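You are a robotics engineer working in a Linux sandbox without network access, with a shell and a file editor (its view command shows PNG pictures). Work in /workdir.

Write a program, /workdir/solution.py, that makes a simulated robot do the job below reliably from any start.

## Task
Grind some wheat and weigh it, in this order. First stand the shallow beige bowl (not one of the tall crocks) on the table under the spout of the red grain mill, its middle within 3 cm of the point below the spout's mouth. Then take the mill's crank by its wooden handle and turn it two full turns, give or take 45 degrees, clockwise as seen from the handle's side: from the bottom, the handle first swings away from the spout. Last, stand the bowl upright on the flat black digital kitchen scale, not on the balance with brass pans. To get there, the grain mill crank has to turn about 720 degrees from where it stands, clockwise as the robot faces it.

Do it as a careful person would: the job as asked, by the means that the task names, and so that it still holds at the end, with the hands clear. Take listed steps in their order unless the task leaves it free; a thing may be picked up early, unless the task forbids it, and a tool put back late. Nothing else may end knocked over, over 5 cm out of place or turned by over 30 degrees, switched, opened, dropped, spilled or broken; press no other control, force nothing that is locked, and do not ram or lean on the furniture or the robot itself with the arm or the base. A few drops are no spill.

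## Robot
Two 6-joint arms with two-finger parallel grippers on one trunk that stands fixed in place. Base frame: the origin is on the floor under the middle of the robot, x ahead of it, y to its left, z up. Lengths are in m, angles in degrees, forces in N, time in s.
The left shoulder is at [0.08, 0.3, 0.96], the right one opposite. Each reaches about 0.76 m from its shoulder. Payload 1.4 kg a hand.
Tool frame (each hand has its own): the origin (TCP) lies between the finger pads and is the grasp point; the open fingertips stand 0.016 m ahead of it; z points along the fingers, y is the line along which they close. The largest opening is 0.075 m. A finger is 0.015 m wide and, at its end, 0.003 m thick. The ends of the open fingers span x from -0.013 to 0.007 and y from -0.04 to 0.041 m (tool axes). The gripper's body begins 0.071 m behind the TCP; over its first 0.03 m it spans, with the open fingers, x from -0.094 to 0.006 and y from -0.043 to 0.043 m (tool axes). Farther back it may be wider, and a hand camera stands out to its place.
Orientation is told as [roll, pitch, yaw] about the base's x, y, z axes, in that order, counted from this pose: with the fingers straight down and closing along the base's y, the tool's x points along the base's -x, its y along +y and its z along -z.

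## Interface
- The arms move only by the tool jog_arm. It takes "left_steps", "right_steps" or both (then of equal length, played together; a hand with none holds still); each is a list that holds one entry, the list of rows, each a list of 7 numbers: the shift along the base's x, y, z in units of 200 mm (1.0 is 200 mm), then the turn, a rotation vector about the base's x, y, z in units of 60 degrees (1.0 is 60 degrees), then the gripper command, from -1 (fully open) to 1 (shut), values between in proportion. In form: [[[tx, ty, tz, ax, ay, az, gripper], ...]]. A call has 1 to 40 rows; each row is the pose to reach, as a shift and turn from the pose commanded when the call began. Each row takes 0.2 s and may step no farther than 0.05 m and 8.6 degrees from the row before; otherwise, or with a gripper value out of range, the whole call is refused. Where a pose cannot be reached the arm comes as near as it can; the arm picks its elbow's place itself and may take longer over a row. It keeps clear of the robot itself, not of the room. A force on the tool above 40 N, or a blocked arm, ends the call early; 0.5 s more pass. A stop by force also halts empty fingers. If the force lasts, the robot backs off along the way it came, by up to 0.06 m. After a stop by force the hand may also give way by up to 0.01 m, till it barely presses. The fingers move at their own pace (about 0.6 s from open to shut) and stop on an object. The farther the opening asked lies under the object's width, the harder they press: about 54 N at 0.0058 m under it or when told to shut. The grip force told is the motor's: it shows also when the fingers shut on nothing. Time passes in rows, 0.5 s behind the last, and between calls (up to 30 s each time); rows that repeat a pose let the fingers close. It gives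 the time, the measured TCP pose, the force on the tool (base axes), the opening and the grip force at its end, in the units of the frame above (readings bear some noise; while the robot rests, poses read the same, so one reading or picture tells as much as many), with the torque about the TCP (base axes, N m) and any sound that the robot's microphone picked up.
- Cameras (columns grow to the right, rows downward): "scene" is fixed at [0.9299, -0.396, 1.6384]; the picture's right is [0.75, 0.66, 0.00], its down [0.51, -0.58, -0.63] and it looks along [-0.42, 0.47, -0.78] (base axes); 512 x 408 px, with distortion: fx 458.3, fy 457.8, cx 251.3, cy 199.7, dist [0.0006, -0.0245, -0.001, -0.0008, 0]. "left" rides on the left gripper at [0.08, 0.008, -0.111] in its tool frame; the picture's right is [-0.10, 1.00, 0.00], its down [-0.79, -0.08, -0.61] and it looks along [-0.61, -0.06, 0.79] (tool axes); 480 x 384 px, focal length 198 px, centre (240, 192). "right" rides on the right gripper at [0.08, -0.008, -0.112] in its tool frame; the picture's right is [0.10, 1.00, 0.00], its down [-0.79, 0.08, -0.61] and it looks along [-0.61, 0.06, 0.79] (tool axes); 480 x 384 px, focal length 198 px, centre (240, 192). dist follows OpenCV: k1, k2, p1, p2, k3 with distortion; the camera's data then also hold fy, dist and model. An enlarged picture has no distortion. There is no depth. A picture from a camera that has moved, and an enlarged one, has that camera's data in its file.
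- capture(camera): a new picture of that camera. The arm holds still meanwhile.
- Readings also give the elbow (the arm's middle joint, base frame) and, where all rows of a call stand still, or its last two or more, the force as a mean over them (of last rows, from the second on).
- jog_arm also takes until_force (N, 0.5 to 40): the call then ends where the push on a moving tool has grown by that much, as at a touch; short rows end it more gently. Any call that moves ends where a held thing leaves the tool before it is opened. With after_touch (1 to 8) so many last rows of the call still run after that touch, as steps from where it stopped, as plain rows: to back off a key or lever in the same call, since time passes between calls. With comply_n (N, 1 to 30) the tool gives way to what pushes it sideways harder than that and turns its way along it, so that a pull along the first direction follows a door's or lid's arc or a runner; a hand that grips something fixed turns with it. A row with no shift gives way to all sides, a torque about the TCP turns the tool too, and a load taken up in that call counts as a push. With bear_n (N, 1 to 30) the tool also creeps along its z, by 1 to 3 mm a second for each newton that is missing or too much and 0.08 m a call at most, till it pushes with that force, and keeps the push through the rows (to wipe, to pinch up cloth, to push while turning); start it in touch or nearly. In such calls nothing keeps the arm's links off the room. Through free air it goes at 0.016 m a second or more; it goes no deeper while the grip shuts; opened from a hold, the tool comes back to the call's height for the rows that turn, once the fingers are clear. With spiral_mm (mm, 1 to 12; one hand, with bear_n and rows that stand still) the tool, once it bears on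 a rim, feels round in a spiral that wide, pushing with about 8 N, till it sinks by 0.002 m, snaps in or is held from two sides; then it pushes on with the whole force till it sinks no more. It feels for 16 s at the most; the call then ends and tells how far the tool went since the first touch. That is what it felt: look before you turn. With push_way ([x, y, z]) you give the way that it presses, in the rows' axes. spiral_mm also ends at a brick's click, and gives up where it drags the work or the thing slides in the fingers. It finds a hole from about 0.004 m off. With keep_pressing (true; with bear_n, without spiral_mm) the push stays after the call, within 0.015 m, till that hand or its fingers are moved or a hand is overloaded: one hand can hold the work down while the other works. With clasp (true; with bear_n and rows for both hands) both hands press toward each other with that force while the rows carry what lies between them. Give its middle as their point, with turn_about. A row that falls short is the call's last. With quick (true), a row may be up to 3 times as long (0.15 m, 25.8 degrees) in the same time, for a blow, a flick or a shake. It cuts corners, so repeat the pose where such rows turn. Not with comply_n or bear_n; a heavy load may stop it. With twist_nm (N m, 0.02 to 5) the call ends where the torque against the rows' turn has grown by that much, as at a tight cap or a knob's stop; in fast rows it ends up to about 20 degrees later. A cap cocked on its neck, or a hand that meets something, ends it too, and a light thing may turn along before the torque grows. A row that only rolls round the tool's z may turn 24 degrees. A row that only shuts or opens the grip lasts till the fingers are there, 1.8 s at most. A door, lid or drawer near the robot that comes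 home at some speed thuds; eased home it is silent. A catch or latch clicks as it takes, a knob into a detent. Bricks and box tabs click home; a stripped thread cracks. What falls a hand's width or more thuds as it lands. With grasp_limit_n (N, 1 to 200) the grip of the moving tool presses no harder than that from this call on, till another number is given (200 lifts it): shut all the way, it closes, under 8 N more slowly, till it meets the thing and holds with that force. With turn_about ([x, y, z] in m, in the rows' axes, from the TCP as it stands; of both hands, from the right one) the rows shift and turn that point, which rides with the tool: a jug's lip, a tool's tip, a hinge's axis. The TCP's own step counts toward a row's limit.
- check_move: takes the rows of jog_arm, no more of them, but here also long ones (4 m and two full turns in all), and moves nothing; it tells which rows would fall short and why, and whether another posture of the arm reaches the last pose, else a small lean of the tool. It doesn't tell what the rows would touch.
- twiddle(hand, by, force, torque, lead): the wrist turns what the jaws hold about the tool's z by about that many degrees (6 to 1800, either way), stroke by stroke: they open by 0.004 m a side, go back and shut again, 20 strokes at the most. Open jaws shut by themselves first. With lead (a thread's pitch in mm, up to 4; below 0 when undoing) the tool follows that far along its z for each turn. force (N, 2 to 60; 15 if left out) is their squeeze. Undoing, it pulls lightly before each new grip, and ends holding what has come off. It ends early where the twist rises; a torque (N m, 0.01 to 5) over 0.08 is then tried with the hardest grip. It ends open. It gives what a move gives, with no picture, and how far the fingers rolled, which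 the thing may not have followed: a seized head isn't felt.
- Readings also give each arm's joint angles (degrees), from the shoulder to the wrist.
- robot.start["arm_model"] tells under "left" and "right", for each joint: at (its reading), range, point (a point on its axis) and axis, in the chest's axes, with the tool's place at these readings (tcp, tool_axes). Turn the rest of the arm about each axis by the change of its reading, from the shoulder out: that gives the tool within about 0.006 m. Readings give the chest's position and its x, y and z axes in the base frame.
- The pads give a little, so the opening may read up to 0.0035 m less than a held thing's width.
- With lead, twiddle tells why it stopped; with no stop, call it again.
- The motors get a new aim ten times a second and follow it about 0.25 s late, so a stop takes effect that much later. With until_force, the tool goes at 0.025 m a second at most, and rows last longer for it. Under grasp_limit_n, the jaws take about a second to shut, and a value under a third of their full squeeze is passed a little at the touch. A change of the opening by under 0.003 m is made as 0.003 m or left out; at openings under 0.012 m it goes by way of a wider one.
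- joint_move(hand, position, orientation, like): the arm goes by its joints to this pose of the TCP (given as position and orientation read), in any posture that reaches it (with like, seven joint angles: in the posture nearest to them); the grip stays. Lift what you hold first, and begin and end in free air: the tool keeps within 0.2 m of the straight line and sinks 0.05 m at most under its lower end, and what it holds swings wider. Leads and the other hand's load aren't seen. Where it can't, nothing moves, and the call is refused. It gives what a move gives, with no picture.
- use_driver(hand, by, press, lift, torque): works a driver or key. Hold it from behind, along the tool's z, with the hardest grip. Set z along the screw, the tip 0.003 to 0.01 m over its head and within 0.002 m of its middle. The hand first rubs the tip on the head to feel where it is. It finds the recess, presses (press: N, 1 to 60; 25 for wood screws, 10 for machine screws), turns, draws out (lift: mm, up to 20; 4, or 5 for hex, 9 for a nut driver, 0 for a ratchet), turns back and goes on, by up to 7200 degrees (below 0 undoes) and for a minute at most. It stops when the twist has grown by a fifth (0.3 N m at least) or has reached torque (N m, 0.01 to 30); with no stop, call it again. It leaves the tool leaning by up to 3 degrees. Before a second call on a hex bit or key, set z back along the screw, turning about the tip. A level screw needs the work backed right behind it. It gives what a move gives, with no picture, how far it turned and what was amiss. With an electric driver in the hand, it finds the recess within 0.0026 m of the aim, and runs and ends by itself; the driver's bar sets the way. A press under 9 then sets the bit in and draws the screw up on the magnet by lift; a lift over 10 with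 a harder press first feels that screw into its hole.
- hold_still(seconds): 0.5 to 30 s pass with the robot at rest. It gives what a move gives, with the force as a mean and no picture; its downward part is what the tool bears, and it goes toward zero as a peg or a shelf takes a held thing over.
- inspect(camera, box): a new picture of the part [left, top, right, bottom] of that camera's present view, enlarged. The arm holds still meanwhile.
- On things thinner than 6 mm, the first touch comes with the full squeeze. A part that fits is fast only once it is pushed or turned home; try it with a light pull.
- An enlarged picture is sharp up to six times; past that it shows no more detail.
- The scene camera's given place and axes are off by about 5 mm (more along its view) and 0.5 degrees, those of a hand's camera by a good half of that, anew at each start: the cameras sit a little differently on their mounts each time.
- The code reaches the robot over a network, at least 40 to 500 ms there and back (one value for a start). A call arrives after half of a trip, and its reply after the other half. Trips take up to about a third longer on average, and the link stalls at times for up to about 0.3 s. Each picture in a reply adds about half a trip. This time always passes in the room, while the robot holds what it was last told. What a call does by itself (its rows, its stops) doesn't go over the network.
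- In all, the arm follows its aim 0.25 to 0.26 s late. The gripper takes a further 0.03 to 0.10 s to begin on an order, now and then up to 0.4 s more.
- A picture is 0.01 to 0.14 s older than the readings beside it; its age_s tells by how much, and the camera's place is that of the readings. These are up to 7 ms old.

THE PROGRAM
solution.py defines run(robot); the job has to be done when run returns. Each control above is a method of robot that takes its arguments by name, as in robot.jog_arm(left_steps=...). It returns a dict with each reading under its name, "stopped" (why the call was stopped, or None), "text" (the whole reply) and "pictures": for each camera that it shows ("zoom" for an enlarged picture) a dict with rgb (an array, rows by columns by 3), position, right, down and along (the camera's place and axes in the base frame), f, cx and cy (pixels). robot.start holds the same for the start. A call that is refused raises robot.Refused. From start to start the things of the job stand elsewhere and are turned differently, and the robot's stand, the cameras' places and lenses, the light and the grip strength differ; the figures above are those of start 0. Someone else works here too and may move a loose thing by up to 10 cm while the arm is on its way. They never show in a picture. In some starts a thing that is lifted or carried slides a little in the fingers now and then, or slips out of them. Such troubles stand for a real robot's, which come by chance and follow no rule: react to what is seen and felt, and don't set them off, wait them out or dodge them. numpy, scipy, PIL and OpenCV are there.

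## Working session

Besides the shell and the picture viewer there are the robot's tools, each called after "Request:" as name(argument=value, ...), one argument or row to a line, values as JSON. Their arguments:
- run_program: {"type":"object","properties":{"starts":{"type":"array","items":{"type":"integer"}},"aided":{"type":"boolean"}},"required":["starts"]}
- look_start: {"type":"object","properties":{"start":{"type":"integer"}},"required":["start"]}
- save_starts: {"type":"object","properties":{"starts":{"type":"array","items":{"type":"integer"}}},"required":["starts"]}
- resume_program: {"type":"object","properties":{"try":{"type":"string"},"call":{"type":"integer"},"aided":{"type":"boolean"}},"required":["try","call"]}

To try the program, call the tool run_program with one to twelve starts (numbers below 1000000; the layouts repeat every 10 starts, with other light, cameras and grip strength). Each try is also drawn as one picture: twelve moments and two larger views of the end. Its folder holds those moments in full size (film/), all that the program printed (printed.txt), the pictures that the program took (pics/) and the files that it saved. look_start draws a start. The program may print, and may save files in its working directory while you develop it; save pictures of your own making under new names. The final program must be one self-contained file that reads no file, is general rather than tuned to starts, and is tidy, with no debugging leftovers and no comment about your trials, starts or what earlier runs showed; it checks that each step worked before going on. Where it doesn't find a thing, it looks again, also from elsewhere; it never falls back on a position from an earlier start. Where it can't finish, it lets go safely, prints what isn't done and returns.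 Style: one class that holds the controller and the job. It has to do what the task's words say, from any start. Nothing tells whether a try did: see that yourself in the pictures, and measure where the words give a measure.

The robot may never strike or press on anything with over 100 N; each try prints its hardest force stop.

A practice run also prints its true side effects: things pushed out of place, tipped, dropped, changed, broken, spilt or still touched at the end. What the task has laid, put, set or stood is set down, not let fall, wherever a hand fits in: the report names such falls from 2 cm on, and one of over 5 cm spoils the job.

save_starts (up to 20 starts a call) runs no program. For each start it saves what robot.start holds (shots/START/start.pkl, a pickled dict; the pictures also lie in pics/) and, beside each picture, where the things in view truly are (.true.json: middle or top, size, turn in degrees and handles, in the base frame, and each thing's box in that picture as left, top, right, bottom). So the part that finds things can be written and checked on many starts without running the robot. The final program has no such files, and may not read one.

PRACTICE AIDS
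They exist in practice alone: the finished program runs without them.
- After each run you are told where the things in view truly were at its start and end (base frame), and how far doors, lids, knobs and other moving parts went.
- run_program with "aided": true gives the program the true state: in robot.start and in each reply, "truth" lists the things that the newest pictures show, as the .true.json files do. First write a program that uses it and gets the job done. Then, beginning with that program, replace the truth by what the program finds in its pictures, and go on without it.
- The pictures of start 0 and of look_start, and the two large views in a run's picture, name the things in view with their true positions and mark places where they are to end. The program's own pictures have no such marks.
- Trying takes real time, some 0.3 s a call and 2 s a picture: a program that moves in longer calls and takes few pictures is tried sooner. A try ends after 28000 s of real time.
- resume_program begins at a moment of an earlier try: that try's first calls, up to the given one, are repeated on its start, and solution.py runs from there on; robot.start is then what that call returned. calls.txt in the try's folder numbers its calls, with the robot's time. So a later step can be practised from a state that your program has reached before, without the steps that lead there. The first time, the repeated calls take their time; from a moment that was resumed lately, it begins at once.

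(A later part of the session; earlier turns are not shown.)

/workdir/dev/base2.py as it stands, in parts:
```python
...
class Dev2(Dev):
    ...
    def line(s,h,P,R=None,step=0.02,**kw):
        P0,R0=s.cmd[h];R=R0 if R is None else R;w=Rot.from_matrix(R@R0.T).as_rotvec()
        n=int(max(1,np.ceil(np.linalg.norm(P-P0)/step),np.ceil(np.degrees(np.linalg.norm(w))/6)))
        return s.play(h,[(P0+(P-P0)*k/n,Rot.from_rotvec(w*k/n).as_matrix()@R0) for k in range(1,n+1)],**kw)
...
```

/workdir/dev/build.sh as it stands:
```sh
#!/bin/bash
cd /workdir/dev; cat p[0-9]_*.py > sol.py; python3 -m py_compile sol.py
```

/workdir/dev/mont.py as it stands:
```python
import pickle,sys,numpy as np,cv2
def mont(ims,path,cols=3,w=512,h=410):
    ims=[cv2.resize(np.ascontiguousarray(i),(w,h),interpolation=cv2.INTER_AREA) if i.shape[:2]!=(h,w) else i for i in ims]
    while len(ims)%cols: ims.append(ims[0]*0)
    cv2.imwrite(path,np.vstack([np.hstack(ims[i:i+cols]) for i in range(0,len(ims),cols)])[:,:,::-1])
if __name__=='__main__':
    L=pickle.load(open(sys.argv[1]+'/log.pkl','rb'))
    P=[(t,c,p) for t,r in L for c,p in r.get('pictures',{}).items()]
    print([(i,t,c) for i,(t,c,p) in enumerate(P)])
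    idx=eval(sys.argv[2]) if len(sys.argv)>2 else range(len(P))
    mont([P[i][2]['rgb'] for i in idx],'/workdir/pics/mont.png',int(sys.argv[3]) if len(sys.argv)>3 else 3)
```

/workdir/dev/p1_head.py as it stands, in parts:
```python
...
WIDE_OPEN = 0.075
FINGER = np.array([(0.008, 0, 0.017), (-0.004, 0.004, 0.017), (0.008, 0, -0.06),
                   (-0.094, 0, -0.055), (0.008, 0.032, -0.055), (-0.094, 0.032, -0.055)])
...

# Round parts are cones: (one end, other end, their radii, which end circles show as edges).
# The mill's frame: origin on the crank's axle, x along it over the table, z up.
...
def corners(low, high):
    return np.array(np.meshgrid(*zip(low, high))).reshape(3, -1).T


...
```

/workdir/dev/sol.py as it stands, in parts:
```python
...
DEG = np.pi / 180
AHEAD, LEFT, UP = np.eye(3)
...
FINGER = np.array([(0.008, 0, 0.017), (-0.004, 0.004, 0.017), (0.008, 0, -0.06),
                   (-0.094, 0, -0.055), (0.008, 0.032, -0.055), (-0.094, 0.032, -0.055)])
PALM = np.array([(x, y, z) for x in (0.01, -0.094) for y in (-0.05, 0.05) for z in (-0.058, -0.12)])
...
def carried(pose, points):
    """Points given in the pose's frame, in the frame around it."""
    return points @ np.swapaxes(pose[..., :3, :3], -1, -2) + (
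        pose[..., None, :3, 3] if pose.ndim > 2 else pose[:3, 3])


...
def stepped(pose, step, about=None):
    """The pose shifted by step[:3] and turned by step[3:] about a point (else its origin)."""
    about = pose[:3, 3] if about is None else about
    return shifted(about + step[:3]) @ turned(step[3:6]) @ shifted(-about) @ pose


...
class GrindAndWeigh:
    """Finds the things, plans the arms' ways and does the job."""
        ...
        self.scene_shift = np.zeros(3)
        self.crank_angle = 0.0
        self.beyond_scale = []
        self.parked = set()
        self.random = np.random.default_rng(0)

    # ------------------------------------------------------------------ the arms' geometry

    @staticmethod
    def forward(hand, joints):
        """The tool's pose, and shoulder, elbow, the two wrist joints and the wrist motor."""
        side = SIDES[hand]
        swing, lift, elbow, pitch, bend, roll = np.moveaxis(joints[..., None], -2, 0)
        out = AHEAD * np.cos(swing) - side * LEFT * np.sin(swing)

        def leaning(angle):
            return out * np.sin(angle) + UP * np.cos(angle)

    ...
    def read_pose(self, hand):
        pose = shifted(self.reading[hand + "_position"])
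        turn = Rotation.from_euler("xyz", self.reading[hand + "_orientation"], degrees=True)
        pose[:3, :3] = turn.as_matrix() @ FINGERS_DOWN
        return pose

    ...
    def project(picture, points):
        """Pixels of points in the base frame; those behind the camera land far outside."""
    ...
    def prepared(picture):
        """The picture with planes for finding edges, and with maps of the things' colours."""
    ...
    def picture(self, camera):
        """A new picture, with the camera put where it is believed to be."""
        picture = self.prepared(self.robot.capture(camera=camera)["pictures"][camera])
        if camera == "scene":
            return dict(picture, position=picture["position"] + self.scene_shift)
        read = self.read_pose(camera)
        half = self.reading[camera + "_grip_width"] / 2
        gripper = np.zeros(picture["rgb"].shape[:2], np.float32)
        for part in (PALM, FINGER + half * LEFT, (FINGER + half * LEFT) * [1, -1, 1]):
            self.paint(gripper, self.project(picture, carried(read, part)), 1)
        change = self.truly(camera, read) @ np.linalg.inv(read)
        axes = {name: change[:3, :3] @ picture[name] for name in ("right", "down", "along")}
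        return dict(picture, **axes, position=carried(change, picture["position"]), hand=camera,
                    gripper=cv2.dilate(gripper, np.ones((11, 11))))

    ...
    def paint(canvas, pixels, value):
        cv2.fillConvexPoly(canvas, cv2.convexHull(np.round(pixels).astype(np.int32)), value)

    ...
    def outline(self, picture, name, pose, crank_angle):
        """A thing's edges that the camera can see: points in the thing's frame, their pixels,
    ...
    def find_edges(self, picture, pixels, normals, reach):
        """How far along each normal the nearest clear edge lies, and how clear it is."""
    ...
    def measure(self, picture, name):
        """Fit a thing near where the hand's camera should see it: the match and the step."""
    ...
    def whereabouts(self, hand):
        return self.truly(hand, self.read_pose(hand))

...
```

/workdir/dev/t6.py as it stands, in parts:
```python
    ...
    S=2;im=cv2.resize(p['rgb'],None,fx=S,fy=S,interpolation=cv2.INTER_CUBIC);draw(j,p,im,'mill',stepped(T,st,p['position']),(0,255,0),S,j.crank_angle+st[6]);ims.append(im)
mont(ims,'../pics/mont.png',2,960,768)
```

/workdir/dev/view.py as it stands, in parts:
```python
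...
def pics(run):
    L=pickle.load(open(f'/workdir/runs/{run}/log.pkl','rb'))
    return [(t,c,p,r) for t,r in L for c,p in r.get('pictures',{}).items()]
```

Request:
run_program(
  starts=[5],
  aided=true,
)

```text
start 5: the program ran to its end; ended at 308 s after 157 calls; force stops 1, the hardest at 41 N; side effects: none; picture: runs/009_start5/film.png
truly, at the start (base frame, m): flour bowl middle [0.728, -0.472, 0.871], turned -109.0 degrees; grain mill catching spot top [0.562, -0.301, 0.84], turned -135.0 degrees; grain mill crank middle [0.519, -0.081, 0.952], turned to -0.0 degrees (shut 0.0, open 360.0); kitchen scale pan top [0.406, -0.576, 0.858], turned 45.0 degrees; left balance tray middle [0.258, -0.76, 0.958], turned to 0.0 degrees (shut -12.0, open 12.0); kitchen scale middle [0.419, -0.588, 0.849], turned 45.0 degrees; kitchen balance middle [0.17, -0.849, 0.92], turned -135.0 degrees; utensil drawer middle [0.455, -0.516, 0.712], slid to 0.0 (shut 0.0, open 0.319); kitchen scale tare button middle [0.518, -0.61, 0.859], slid to -0.0 (shut 0.0, open 0.002)
truly, at the end (base frame, m): flour bowl middle [0.728, -0.472, 0.871], turned -109.0 degrees; grain mill catching spot top [0.562, -0.301, 0.84], turned -135.0 degrees; grain mill crank middle [0.488, -0.111, 0.964], turned to 330.2 degrees (shut 0.0, open 360.0); kitchen scale pan top [0.406, -0.576, 0.858], turned 45.0 degrees; left balance tray middle [0.258, -0.76, 0.958], turned to 0.0 degrees (shut -12.0, open 12.0); balance beam middle [0.17, -0.848, 0.921], turned to -0.0 degrees (shut -9.0, open 9.0); kitchen balance middle [0.17, -0.849, 0.92], turned -135.0 degrees; kitchen scale middle [0.419, -0.588, 0.849], turned 45.0 degrees; right balance tray middle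 [0.081, -0.937, 0.958], turned to 0.0 degrees (shut -12.0, open 12.0)
truly, parts that move: grain mill crank turns from 0 (shut) to 360 (open) degrees: -0 at the start, -1.4 to 330.2 on the way, 330.2 at the end; left balance tray turns from -12 (shut) to 12 (open) degrees: 0 at the start, 0 to 0 on the way, 0 at the end; utensil drawer slides from 0 (shut) to 319 (open) mm: 0 at the start, 0 to 0 on the way, 0 at the end; kitchen scale tare button slides from 0 (shut) to 2 (open) mm: -0 at the start, -0 to -0 on the way, -0 at the end; balance beam turns from -9 (shut) to 9 (open) degrees: -0 at the start, -0 to -0 on the way, -0 at the end; right balance tray turns from -12 (shut) to 12 (open) degrees: 0 at the start, 0 to 0 on the way, 0 at the end
728, -0.472, 0.871] tilt 0 crank 299.8
    measure mill 0.88 [  3.1 -11.1  -0.   -2.1  -2.1   3.4   3.4]
  correct True shift [ 11.5  18.5 -22.2] turn [-3.   2.8 -3.5] crank 300.6 (call 128, t 271.3)
[pic 32 call 129 scene] bowl [0.728, -0.472, 0.871] tilt 0 crank 299.8
RESULT 300 296.62246480058866 [299.8]
> stroke left 5.497787143782138
  go left True P[ 0.399 -0.116  1.017] off[ 2 -2  7  1 -1  2] F[ 0 -1  2] w0.0749 f0.0 (call 130, t 281.2)
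    [pic 33 call 131 left] bowl [0.728, -0.472, 0.871] tilt 0 crank 299.8
    measure mill 0.74 [-6.4  3.9 -6.2  0.1 -0.5 -0.9  1.4]
  correct True shift [ 19.2  16.4 -17. ] turn [-3.6  2.2 -4.1] crank 318.0 (call 131, t 281.2)
[pic 34 call 132 scene] bowl [0.728, -0.472, 0.871] tilt 0 crank 299.8
RESULT 315 298.0016043652293 [299.8]
> stroke left 5.759586531581287
  go left True P[ 0.393 -0.113  1.007] off[ 4 -2  5  0 -1  1] F[-1  0  1] w0.0749 f0.1 (call 133, t 290.3)
    [pic 35 call 134 left] bowl [0.728, -0.472, 0.871] tilt 0 crank 299.8
    measure mill 0.76 [-0.8 -1.  -3.3 -0.2 -0.6  0.1  0.1]
  correct True shift [ 20.1  17.  -15.1] turn [-3.9  2.6 -4.5] crank 298.1 (call 134, t 290.3)
  move left True P[ 0.392 -0.114  1.007] off[ 3 -2  7  0 -1  1] F[-1  1  4] w0.0749 f0.1 (call 135, t 292.4)
    move left True P[ 0.39  -0.112  1.002] off[ 4 -2  7  0 -1  1] F[-2  0  3] w0.0749 f0.1 (call 136, t 293.2)
  settle True miss [ 1.1 -0.3  1.1  0.2 -0.3  0.5] (call 136, t 293.2)
  move left True P[ 0.412 -0.157  0.991] off[ 1  1  5  0 -1  1] F[-7  6  1] w0.0749 f0.0 (call 137, t 294.7)
  settle True miss [-1.1  2.6 -0.7  0.1 -0.7  0.1] (call 137, t 294.7)
  grip left 0.0234 P[ 0.413 -0.158  0.991] off[ 2  1  5  0 -1  1] F[-1  2  0] w0.0234 f60.3 (call 138, t 295.9)
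  move left True P[ 0.452 -0.124  0.943] off[ 5 -2 10 -2  0  3] F[0 0 0] w0.0234 f59.8 (call 139, t 297.7)
  relax left None P[ 0.452 -0.125  0.943] off[ 0 -1  0  0  0  0] F[ 3 -1  0] w0.0234 f60.5 (call 140, t 298.4)
  grip left 0.0749 P[ 0.454 -0.124  0.943] off[2 0 0 0 0 1] F[0 1 1] w0.0749 f0.1 (call 141, t 299.4)
  move left True P[ 0.424 -0.085  0.953] off[ 3 -3 -5  1  0  1] F[ 3 -3 -1] w0.0749 f0.0 (call 142, t 300.9)
    [pic 36 call 143 left] bowl [0.728, -0.472, 0.871] tilt 0 crank 330.2
    measure mill 0.83 [13.8 -3.9  4.8 -0.6 -0.3  0.9 -0.4]
  correct True shift [  5.3  19.1 -21.2] turn [-3.4  3.6 -4.1] crank 329.2 (call 143, t 300.9)
[pic 37 call 144 scene] bowl [0.728, -0.472, 0.871] tilt 0 crank 330.2
RESULT 330 329.19116926969446 [330.2]
```

```bash
cd /workdir; grep -E "RESULT|!!|correct|\[pic.*left" runs/009_start5/printed.txt | sed 's/bowl \[.*\] tilt 0//' | cut -c1-150; grep -B12 -A6 '!!' runs/009_start5/printed.txt | cut -c1-170
```

```text
    [pic 2 call 9 left]  crank -0.0
  correct False shift [0. 0. 0.] turn [0. 0. 0.] crank 0.0 (call 9, t 28.5)
RESULT 30 0.0 [-0.0]
    [pic 4 call 12 left]  crank -0.0
  correct True shift [-28.6  41.4  -8.3] turn [-5.8  6.5 -4.9] crank -5.1 (call 12, t 36.6)
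   !! call 15 stopped in row 1 (left hand): the force on the tool passed its limit at 41 N (the readings are from after the stop); the commanded pose 
    [pic 5 call 17 left]  crank -1.4
  correct True shift [-17.1  38.2 -18.5] turn [-3.9  8.  -5.7] crank -0.8 (call 17, t 43.4)
RESULT 45 -0.8279335754406204 [-1.4]
    [pic 7 call 20 left]  crank -1.4
  correct True shift [ -1.3  32.5 -18.6] turn [-2.1  9.8 -4.1] crank 1.7 (call 20, t 52.9)
    [pic 8 call 30 left]  crank 57.3
  correct True shift [ 11.2  23.5 -17.5] turn [ 2.7  4.7 -1.1] crank 61.1 (call 30, t 65.5)
RESULT 60 233.13568083650418 [57.3]
    [pic 10 call 34 left]  crank 57.3
  correct False shift [ 11.2  23.5 -17.5] turn [ 2.7  4.7 -1.1] crank 227.5 (call 34, t 84.5)
RESULT 75 51.54107563574792 [57.3]
    [pic 12 call 39 left]  crank 57.3
  correct True shift [ 19.3  17.4 -11.5] turn [-3.  -1.1 -6.1] crank 56.4 (call 39, t 108.3)
    [pic 13 call 48 left]  crank 114.5
  correct True shift [  7.4  15.1 -17. ] turn [-2.6  3.  -5.3] crank 115.3 (call 48, t 120.6)
RESULT 120 119.26017717623901 [114.5]
    [pic 15 call 53 left]  crank 114.5
  correct True shift [20.8 15.6 -9.2] turn [-2.7 -1.8 -6.3] crank 114.7 (call 53, t 140.8)
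    [pic 16 call 63 left]  crank 132.1
  correct True shift [ 16.6  13.1 -11. ] turn [-2.8 -0.7 -6.2] crank 132.3 (call 63, t 152.1)
RESULT 135 136.30181244727711 [132.1]
    [pic 18 call 66 left]  crank 132.1
  correct True shift [17.6 13.6 -9.4] turn [-2.9 -1.4 -6.1] crank 132.7 (call 66, t 162.0)
    [pic 19 call 77 left]  crank 149.1
  correct True shift [ 13.8  13.5 -12.8] turn [-3.2 -0.2 -5.9] crank 149.2 (call 77, t 174.0)
RESULT 150 153.20066513924246 [149.1]
    [pic 21 call 80 left]  crank 149.1
  correct True shift [17.4 12.5 -9.8] turn [-3.  -1.5 -5.9] crank 149.4 (call 80, t 185.9)
    [pic 22 call 90 left]  crank 214.0
  correct True shift [ 10.1  16.1 -21.6] turn [-2.8  3.1 -3.5] crank 214.4 (call 90, t 199.2)
RESULT 210 214.41234963539512 [214.0]
    [pic 24 call 94 left]  crank 214.0
  correct True shift [ 19.8  13.5 -15. ] turn [-3.9 -1.7 -4.5] crank 214.5 (call 94, t 217.9)
    [pic 25 call 104 left]  crank 224.5
  correct True shift [ 12.7  12.2 -18.3] turn [-3.6 -1.  -4.3] crank 226.2 (call 104, t 229.0)
RESULT 225 226.21290073775836 [224.5]
    [pic 27 call 107 left]  crank 224.5
  correct True shift [ 13.9  11.2 -17. ] turn [-3.3 -1.5 -4.2] crank 226.4 (call 107, t 238.4)
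    [pic 28 call 116 left]  crank 238.8
  correct True shift [ 13.2  13.8 -18.5] turn [-3.8 -0.2 -4.3] crank 239.9 (call 116, t 248.9)
RESULT 240 239.88054256773242 [238.8]
    [pic 30 call 119 left]  crank 238.8
  correct True shift [ 17.1  14.9 -15.9] turn [-3.7 -1.6 -3.7] crank 239.7 (call 119, t 259.5)
    [pic 31 call 128 left]  crank 299.8
  correct True shift [ 11.5  18.5 -22.2] turn [-3.   2.8 -3.5] crank 300.6 (call 128, t 271.3)
RESULT 300 296.62246480058866 [299.8]
    [pic 33 call 131 left]  crank 299.8
  correct True shift [ 19.2  16.4 -17. ] turn [-3.6  2.2 -4.1] crank 318.0 (call 131, t 281.2)
RESULT 315 298.0016043652293 [299.8]
    [pic 35 call 134 left]  crank 299.8
  correct True shift [ 20.1  17.  -15.1] turn [-3.9  2.6 -4.5] crank 298.1 (call 134, t 290.3)
    [pic 36 call 143 left]  crank 330.2
  correct True shift [  5.3  19.1 -21.2] turn [-3.4  3.6 -4.1] crank 329.2 (call 143, t 300.9)
RESULT 330 329.19116926969446 [330.2]
    measure mill 0.55 [ 27.3 -18.3 -12.2  -2.7  -6.7  -7.3  -5.9]
  correct False shift [0. 0. 0.] turn [0. 0. 0.] crank 0.0 (call 9, t 28.5)
[pic 3 call 10 scene] bowl [0.728, -0.472, 0.871] tilt 0 crank -0.0
RESULT 30 0.0 [-0.0]
> stroke left 0.7853981633974483
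  go left True P[ 0.482 -0.02   0.928] off[ 1  2  3 -1  0  0] F[-3  2  1] w0.0749 f0.0 (call 11, t 36.6)
    [pic 4 call 12 left] bowl [0.728, -0.472, 0.871] tilt 0 crank -0.0
    measure mill 0.64 [ 40.  -36.5  -0.5  -2.7  -6.6  -7.1  -5.1]
  correct True shift [-28.6  41.4  -8.3] turn [-5.8  6.5 -4.9] crank -5.1 (call 12, t 36.6)
  move left True P[ 0.504 -0.068  0.935] off[1 3 2 0 0 1] F[-7  5  1] w0.0749 f0.0 (call 13, t 39.4)
  settle True miss [ 1.3  2.9  1.8  0.3 -0.3  0.5] (call 13, t 39.4)
  move left True P[ 0.527 -0.1    0.919] off[-10   9   4   1   2  -1] F[-22  20   8] w0.0749 f0.0 (call 14, t 40.9)
   !! call 15 stopped in row 1 (left hand): the force on the tool passed its limit at 41 N (the readings are from after the stop); the commanded pose is now the measured 
    move left False P[ 0.524 -0.1    0.917] off[0 0 0 0 0 0] F[2 0 0] w0.0749 f0.1 (call 15, t 41.9)
  settle False miss [-14.    8.2   2.8   1.1   3.9  -2.4] (call 15, t 41.9)
  move left True P[ 0.494 -0.065  0.933] off[ 3 -3 -6  0  0  1] F[ 3 -2 -2] w0.0749 f0.1 (call 16, t 43.4)
    [pic 5 call 17 left] bowl [0.728, -0.472, 0.871] tilt 0 crank -1.4
    measure mill 0.71 [-13.6   0.4   6.6  -0.1  -1.9   1.6   4.2]
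  correct True shift [-17.1  38.2 -18.5] turn [-3.9  8.  -5.7] crank -0.8 (call 17, t 43.4)
```

```bash
cd /workdir/dev; export OMP_NUM_THREADS=1; cat > replay.py <<'EOF'
# rebuild the job's state at a logged picture
import sys,pickle,types,time
from sol import *
from mont import mont
np.set_printoptions(suppress=True,linewidth=200,precision=3)
MM=np.array([1e3]*3+[1/DEG]*4)
_c={}
def log(run):
    if run not in _c: _c[run]=pickle.load(open(f'/workdir/runs/{run}/log.pkl','rb'))
    return _c[run]
def at(run,k):
    e=log(run)[k];j=GrindAndWeigh(types.SimpleNamespace(start=e['reading']));j.things=dict(e['things']);j.error=dict(e['error']);j.opening=dict(e['opening']);j.crank_angle=e['crank']
    p=j.prepared(e['pic']);cam=e['camera']
    if cam!='scene': p['gripper']=j.gripper_mask(p,cam,j.whereabouts(cam))
    return j,p,e
def draw(j,p,im,name,T,col,S=1,ang=0):
    pts,px,n,m,share=j.outline(p,name,T,ang)
    if len(px)==0: return
    d,st=j.find_edges(p,px,n,2)
    for u,ok in zip(px,(abs(d)<1.3)&(st>0.045)): cv2.circle(im,tuple(((u+0.5)*S-0.5).round().astype(int)),1,col if ok or col!=(0,255,0) else (255,0,255),-1)
def show(run,k,S=2,refit=False,name=None):
    j,p,e=at(run,k);im=cv2.resize(p['rgb'],None,fx=S,fy=S,interpolation=cv2.INTER_CUBIC)
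    if 'gripper' in p: im[cv2.resize(cv2.morphologyEx(p['gripper'],cv2.MORPH_GRADIENT,np.ones((2,2))),None,fx=S,fy=S)>.5]=(255,255,0)
    if 'fit' in e or name:
        if refit: name=name or e['fit'][0];m,st=j.measure(p,name);print(run,k,name,round(m,2),(st*MM).round(1))
        else: name,m,st=e['fit']
        draw(j,p,im,name,j.things[name],(0,128,255),S,j.crank_angle);draw(j,p,im,name,stepped(j.things[name],st,p['position']),(0,255,0),S,j.crank_angle+st[6])
    for n,T in e.get('found',{}).items(): draw(j,p,im,n,T,(0,255,0),S,j.crank_angle)
    cv2.putText(im,f'{run} {k}',(5,25),0,.8,(255,255,255),2);return im
if __name__=='__main__':
    items=[(r,k) for r,ks in zip(sys.argv[1::2],sys.argv[2::2]) for k in eval(ks)]
    import os
    ims=[show(r,k,refit='REFIT' in os.environ) for r,k in items];n=2 if len(ims)<=4 else 3;w=900 if n==2 else 640
    mont(ims,'../pics/mont.png',n,w,w*4//5)
EOF
python3 - <<'EOF'
s=open('p3_see.py').read()
a=s.index('        read = self.read_pose(camera)\n');b=s.index('    @staticmethod\n    def paint')
s=s[:a]+'''        change = self.whereabouts(camera) @ np.linalg.inv(self.read_pose(camera))
        picture.update({name: change[:3, :3] @ picture[name] for name in ("right", "down", "along")},
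                       position=carried(change, picture["position"]), hand=camera)
        return dict(picture, gripper=self.gripper_mask(picture, camera, self.whereabouts(camera)))

    def gripper_mask(self, picture, hand, pose):
        """Where a hand's camera sees its own gripper."""
        finger = FINGER + self.reading[hand + "_grip_width"] / 2 * LEFT
        mask = np.zeros(picture["rgb"].shape[:2], np.float32)
        for part in (PALM, finger, finger * [1, -1, 1]):
            self.paint(mask, self.project(picture, carried(pose, part)), 1)
        return cv2.dilate(mask, np.ones((11, 11)))

'''+s[b:]
open('p3_see.py','w').write(s)
EOF
./build.sh; python3 replay.py 009_start5 '[2,4,8,33]' 008_start3 '[4,20]'
```

```text
(no output)
```

View /workdir/pics/mont.png

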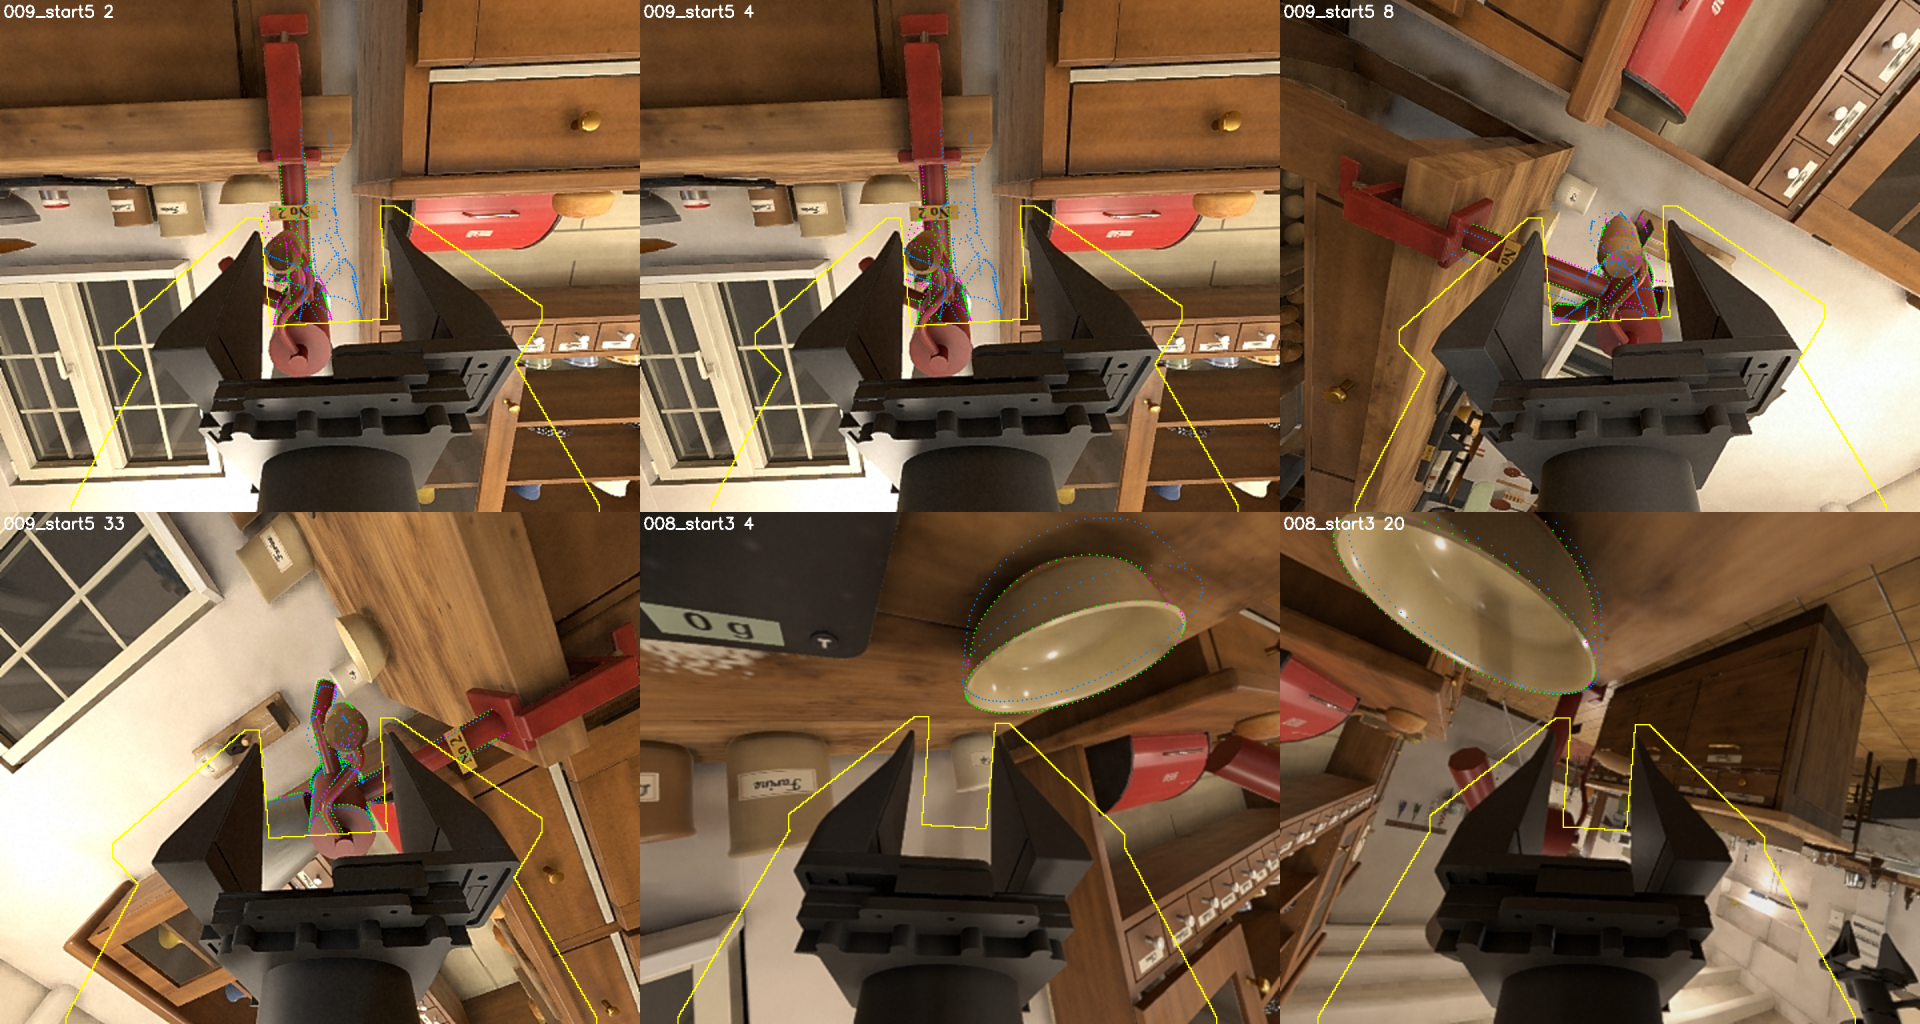

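```bash
cd /workdir/dev; export OMP_NUM_THREADS=1; python3 - <<'EOF'
s=open('p1_head.py').read()
a=s.index('FINGER = np.array');b=s.index('# Round parts')
s=s[:a]+'''FINGER = np.array([(0.006, 0, 0.016), (-0.004, 0.003, 0.016), (0.002, 0, -0.07),
                   (-0.094, 0, -0.055), (0.002, 0.026, -0.052), (-0.094, 0.026, -0.055)])
PALM = np.array([(x, y, z) for x in (0, -0.094) for y in (-0.044, 0.044) for z in (-0.068, -0.11)])

'''+s[b:]
open('p1_head.py','w').write(s)
EOF
sed -i 's/cv2.dilate(mask, np.ones((11, 11)))/cv2.dilate(mask, np.ones((9, 9)))/' p3_see.py; ./build.sh; cat > t10.py <<'EOF'
from replay import *
BOX=[((-0.006,-0.03,-0.2),(0.075,0.03,-0.188)),((-0.009,-0.0125,-0.288),(0.003,0.0125,-0.196))]
ims=[]
for run,k in [('009_start5',k) for k in (13,19,25,36)]+[('008_start3',k) for k in (7,10)]:
    j,p,e=at(run,k);name,m,st=e['fit'];T=stepped(j.things['mill'],st,p['position']);S=5
    im=cv2.resize(p['rgb'],None,fx=S,fy=S,interpolation=cv2.INTER_CUBIC)
    for b in BOX:
        C=corners(*b);U=(j.project(p,carried(T,C))+.5)*S-.5
        for a in range(8):
            for c in range(a):
                if (C[a]!=C[c]).sum()==1: cv2.line(im,tuple(U[a].astype(int)),tuple(U[c].astype(int)),(0,255,0),1)
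    c=(j.project(p,carried(T,np.array([0,0,-.22])))*S).astype(int);x=np.clip(c[0]-400,0,480*S-800);y=np.clip(c[1]-320,0,384*S-640);ims.append(im[y:y+640,x:x+800])
mont(ims,'../pics/mont.png',3,640,512)
EOF
python3 t10.py
```

```text
(no output)
```

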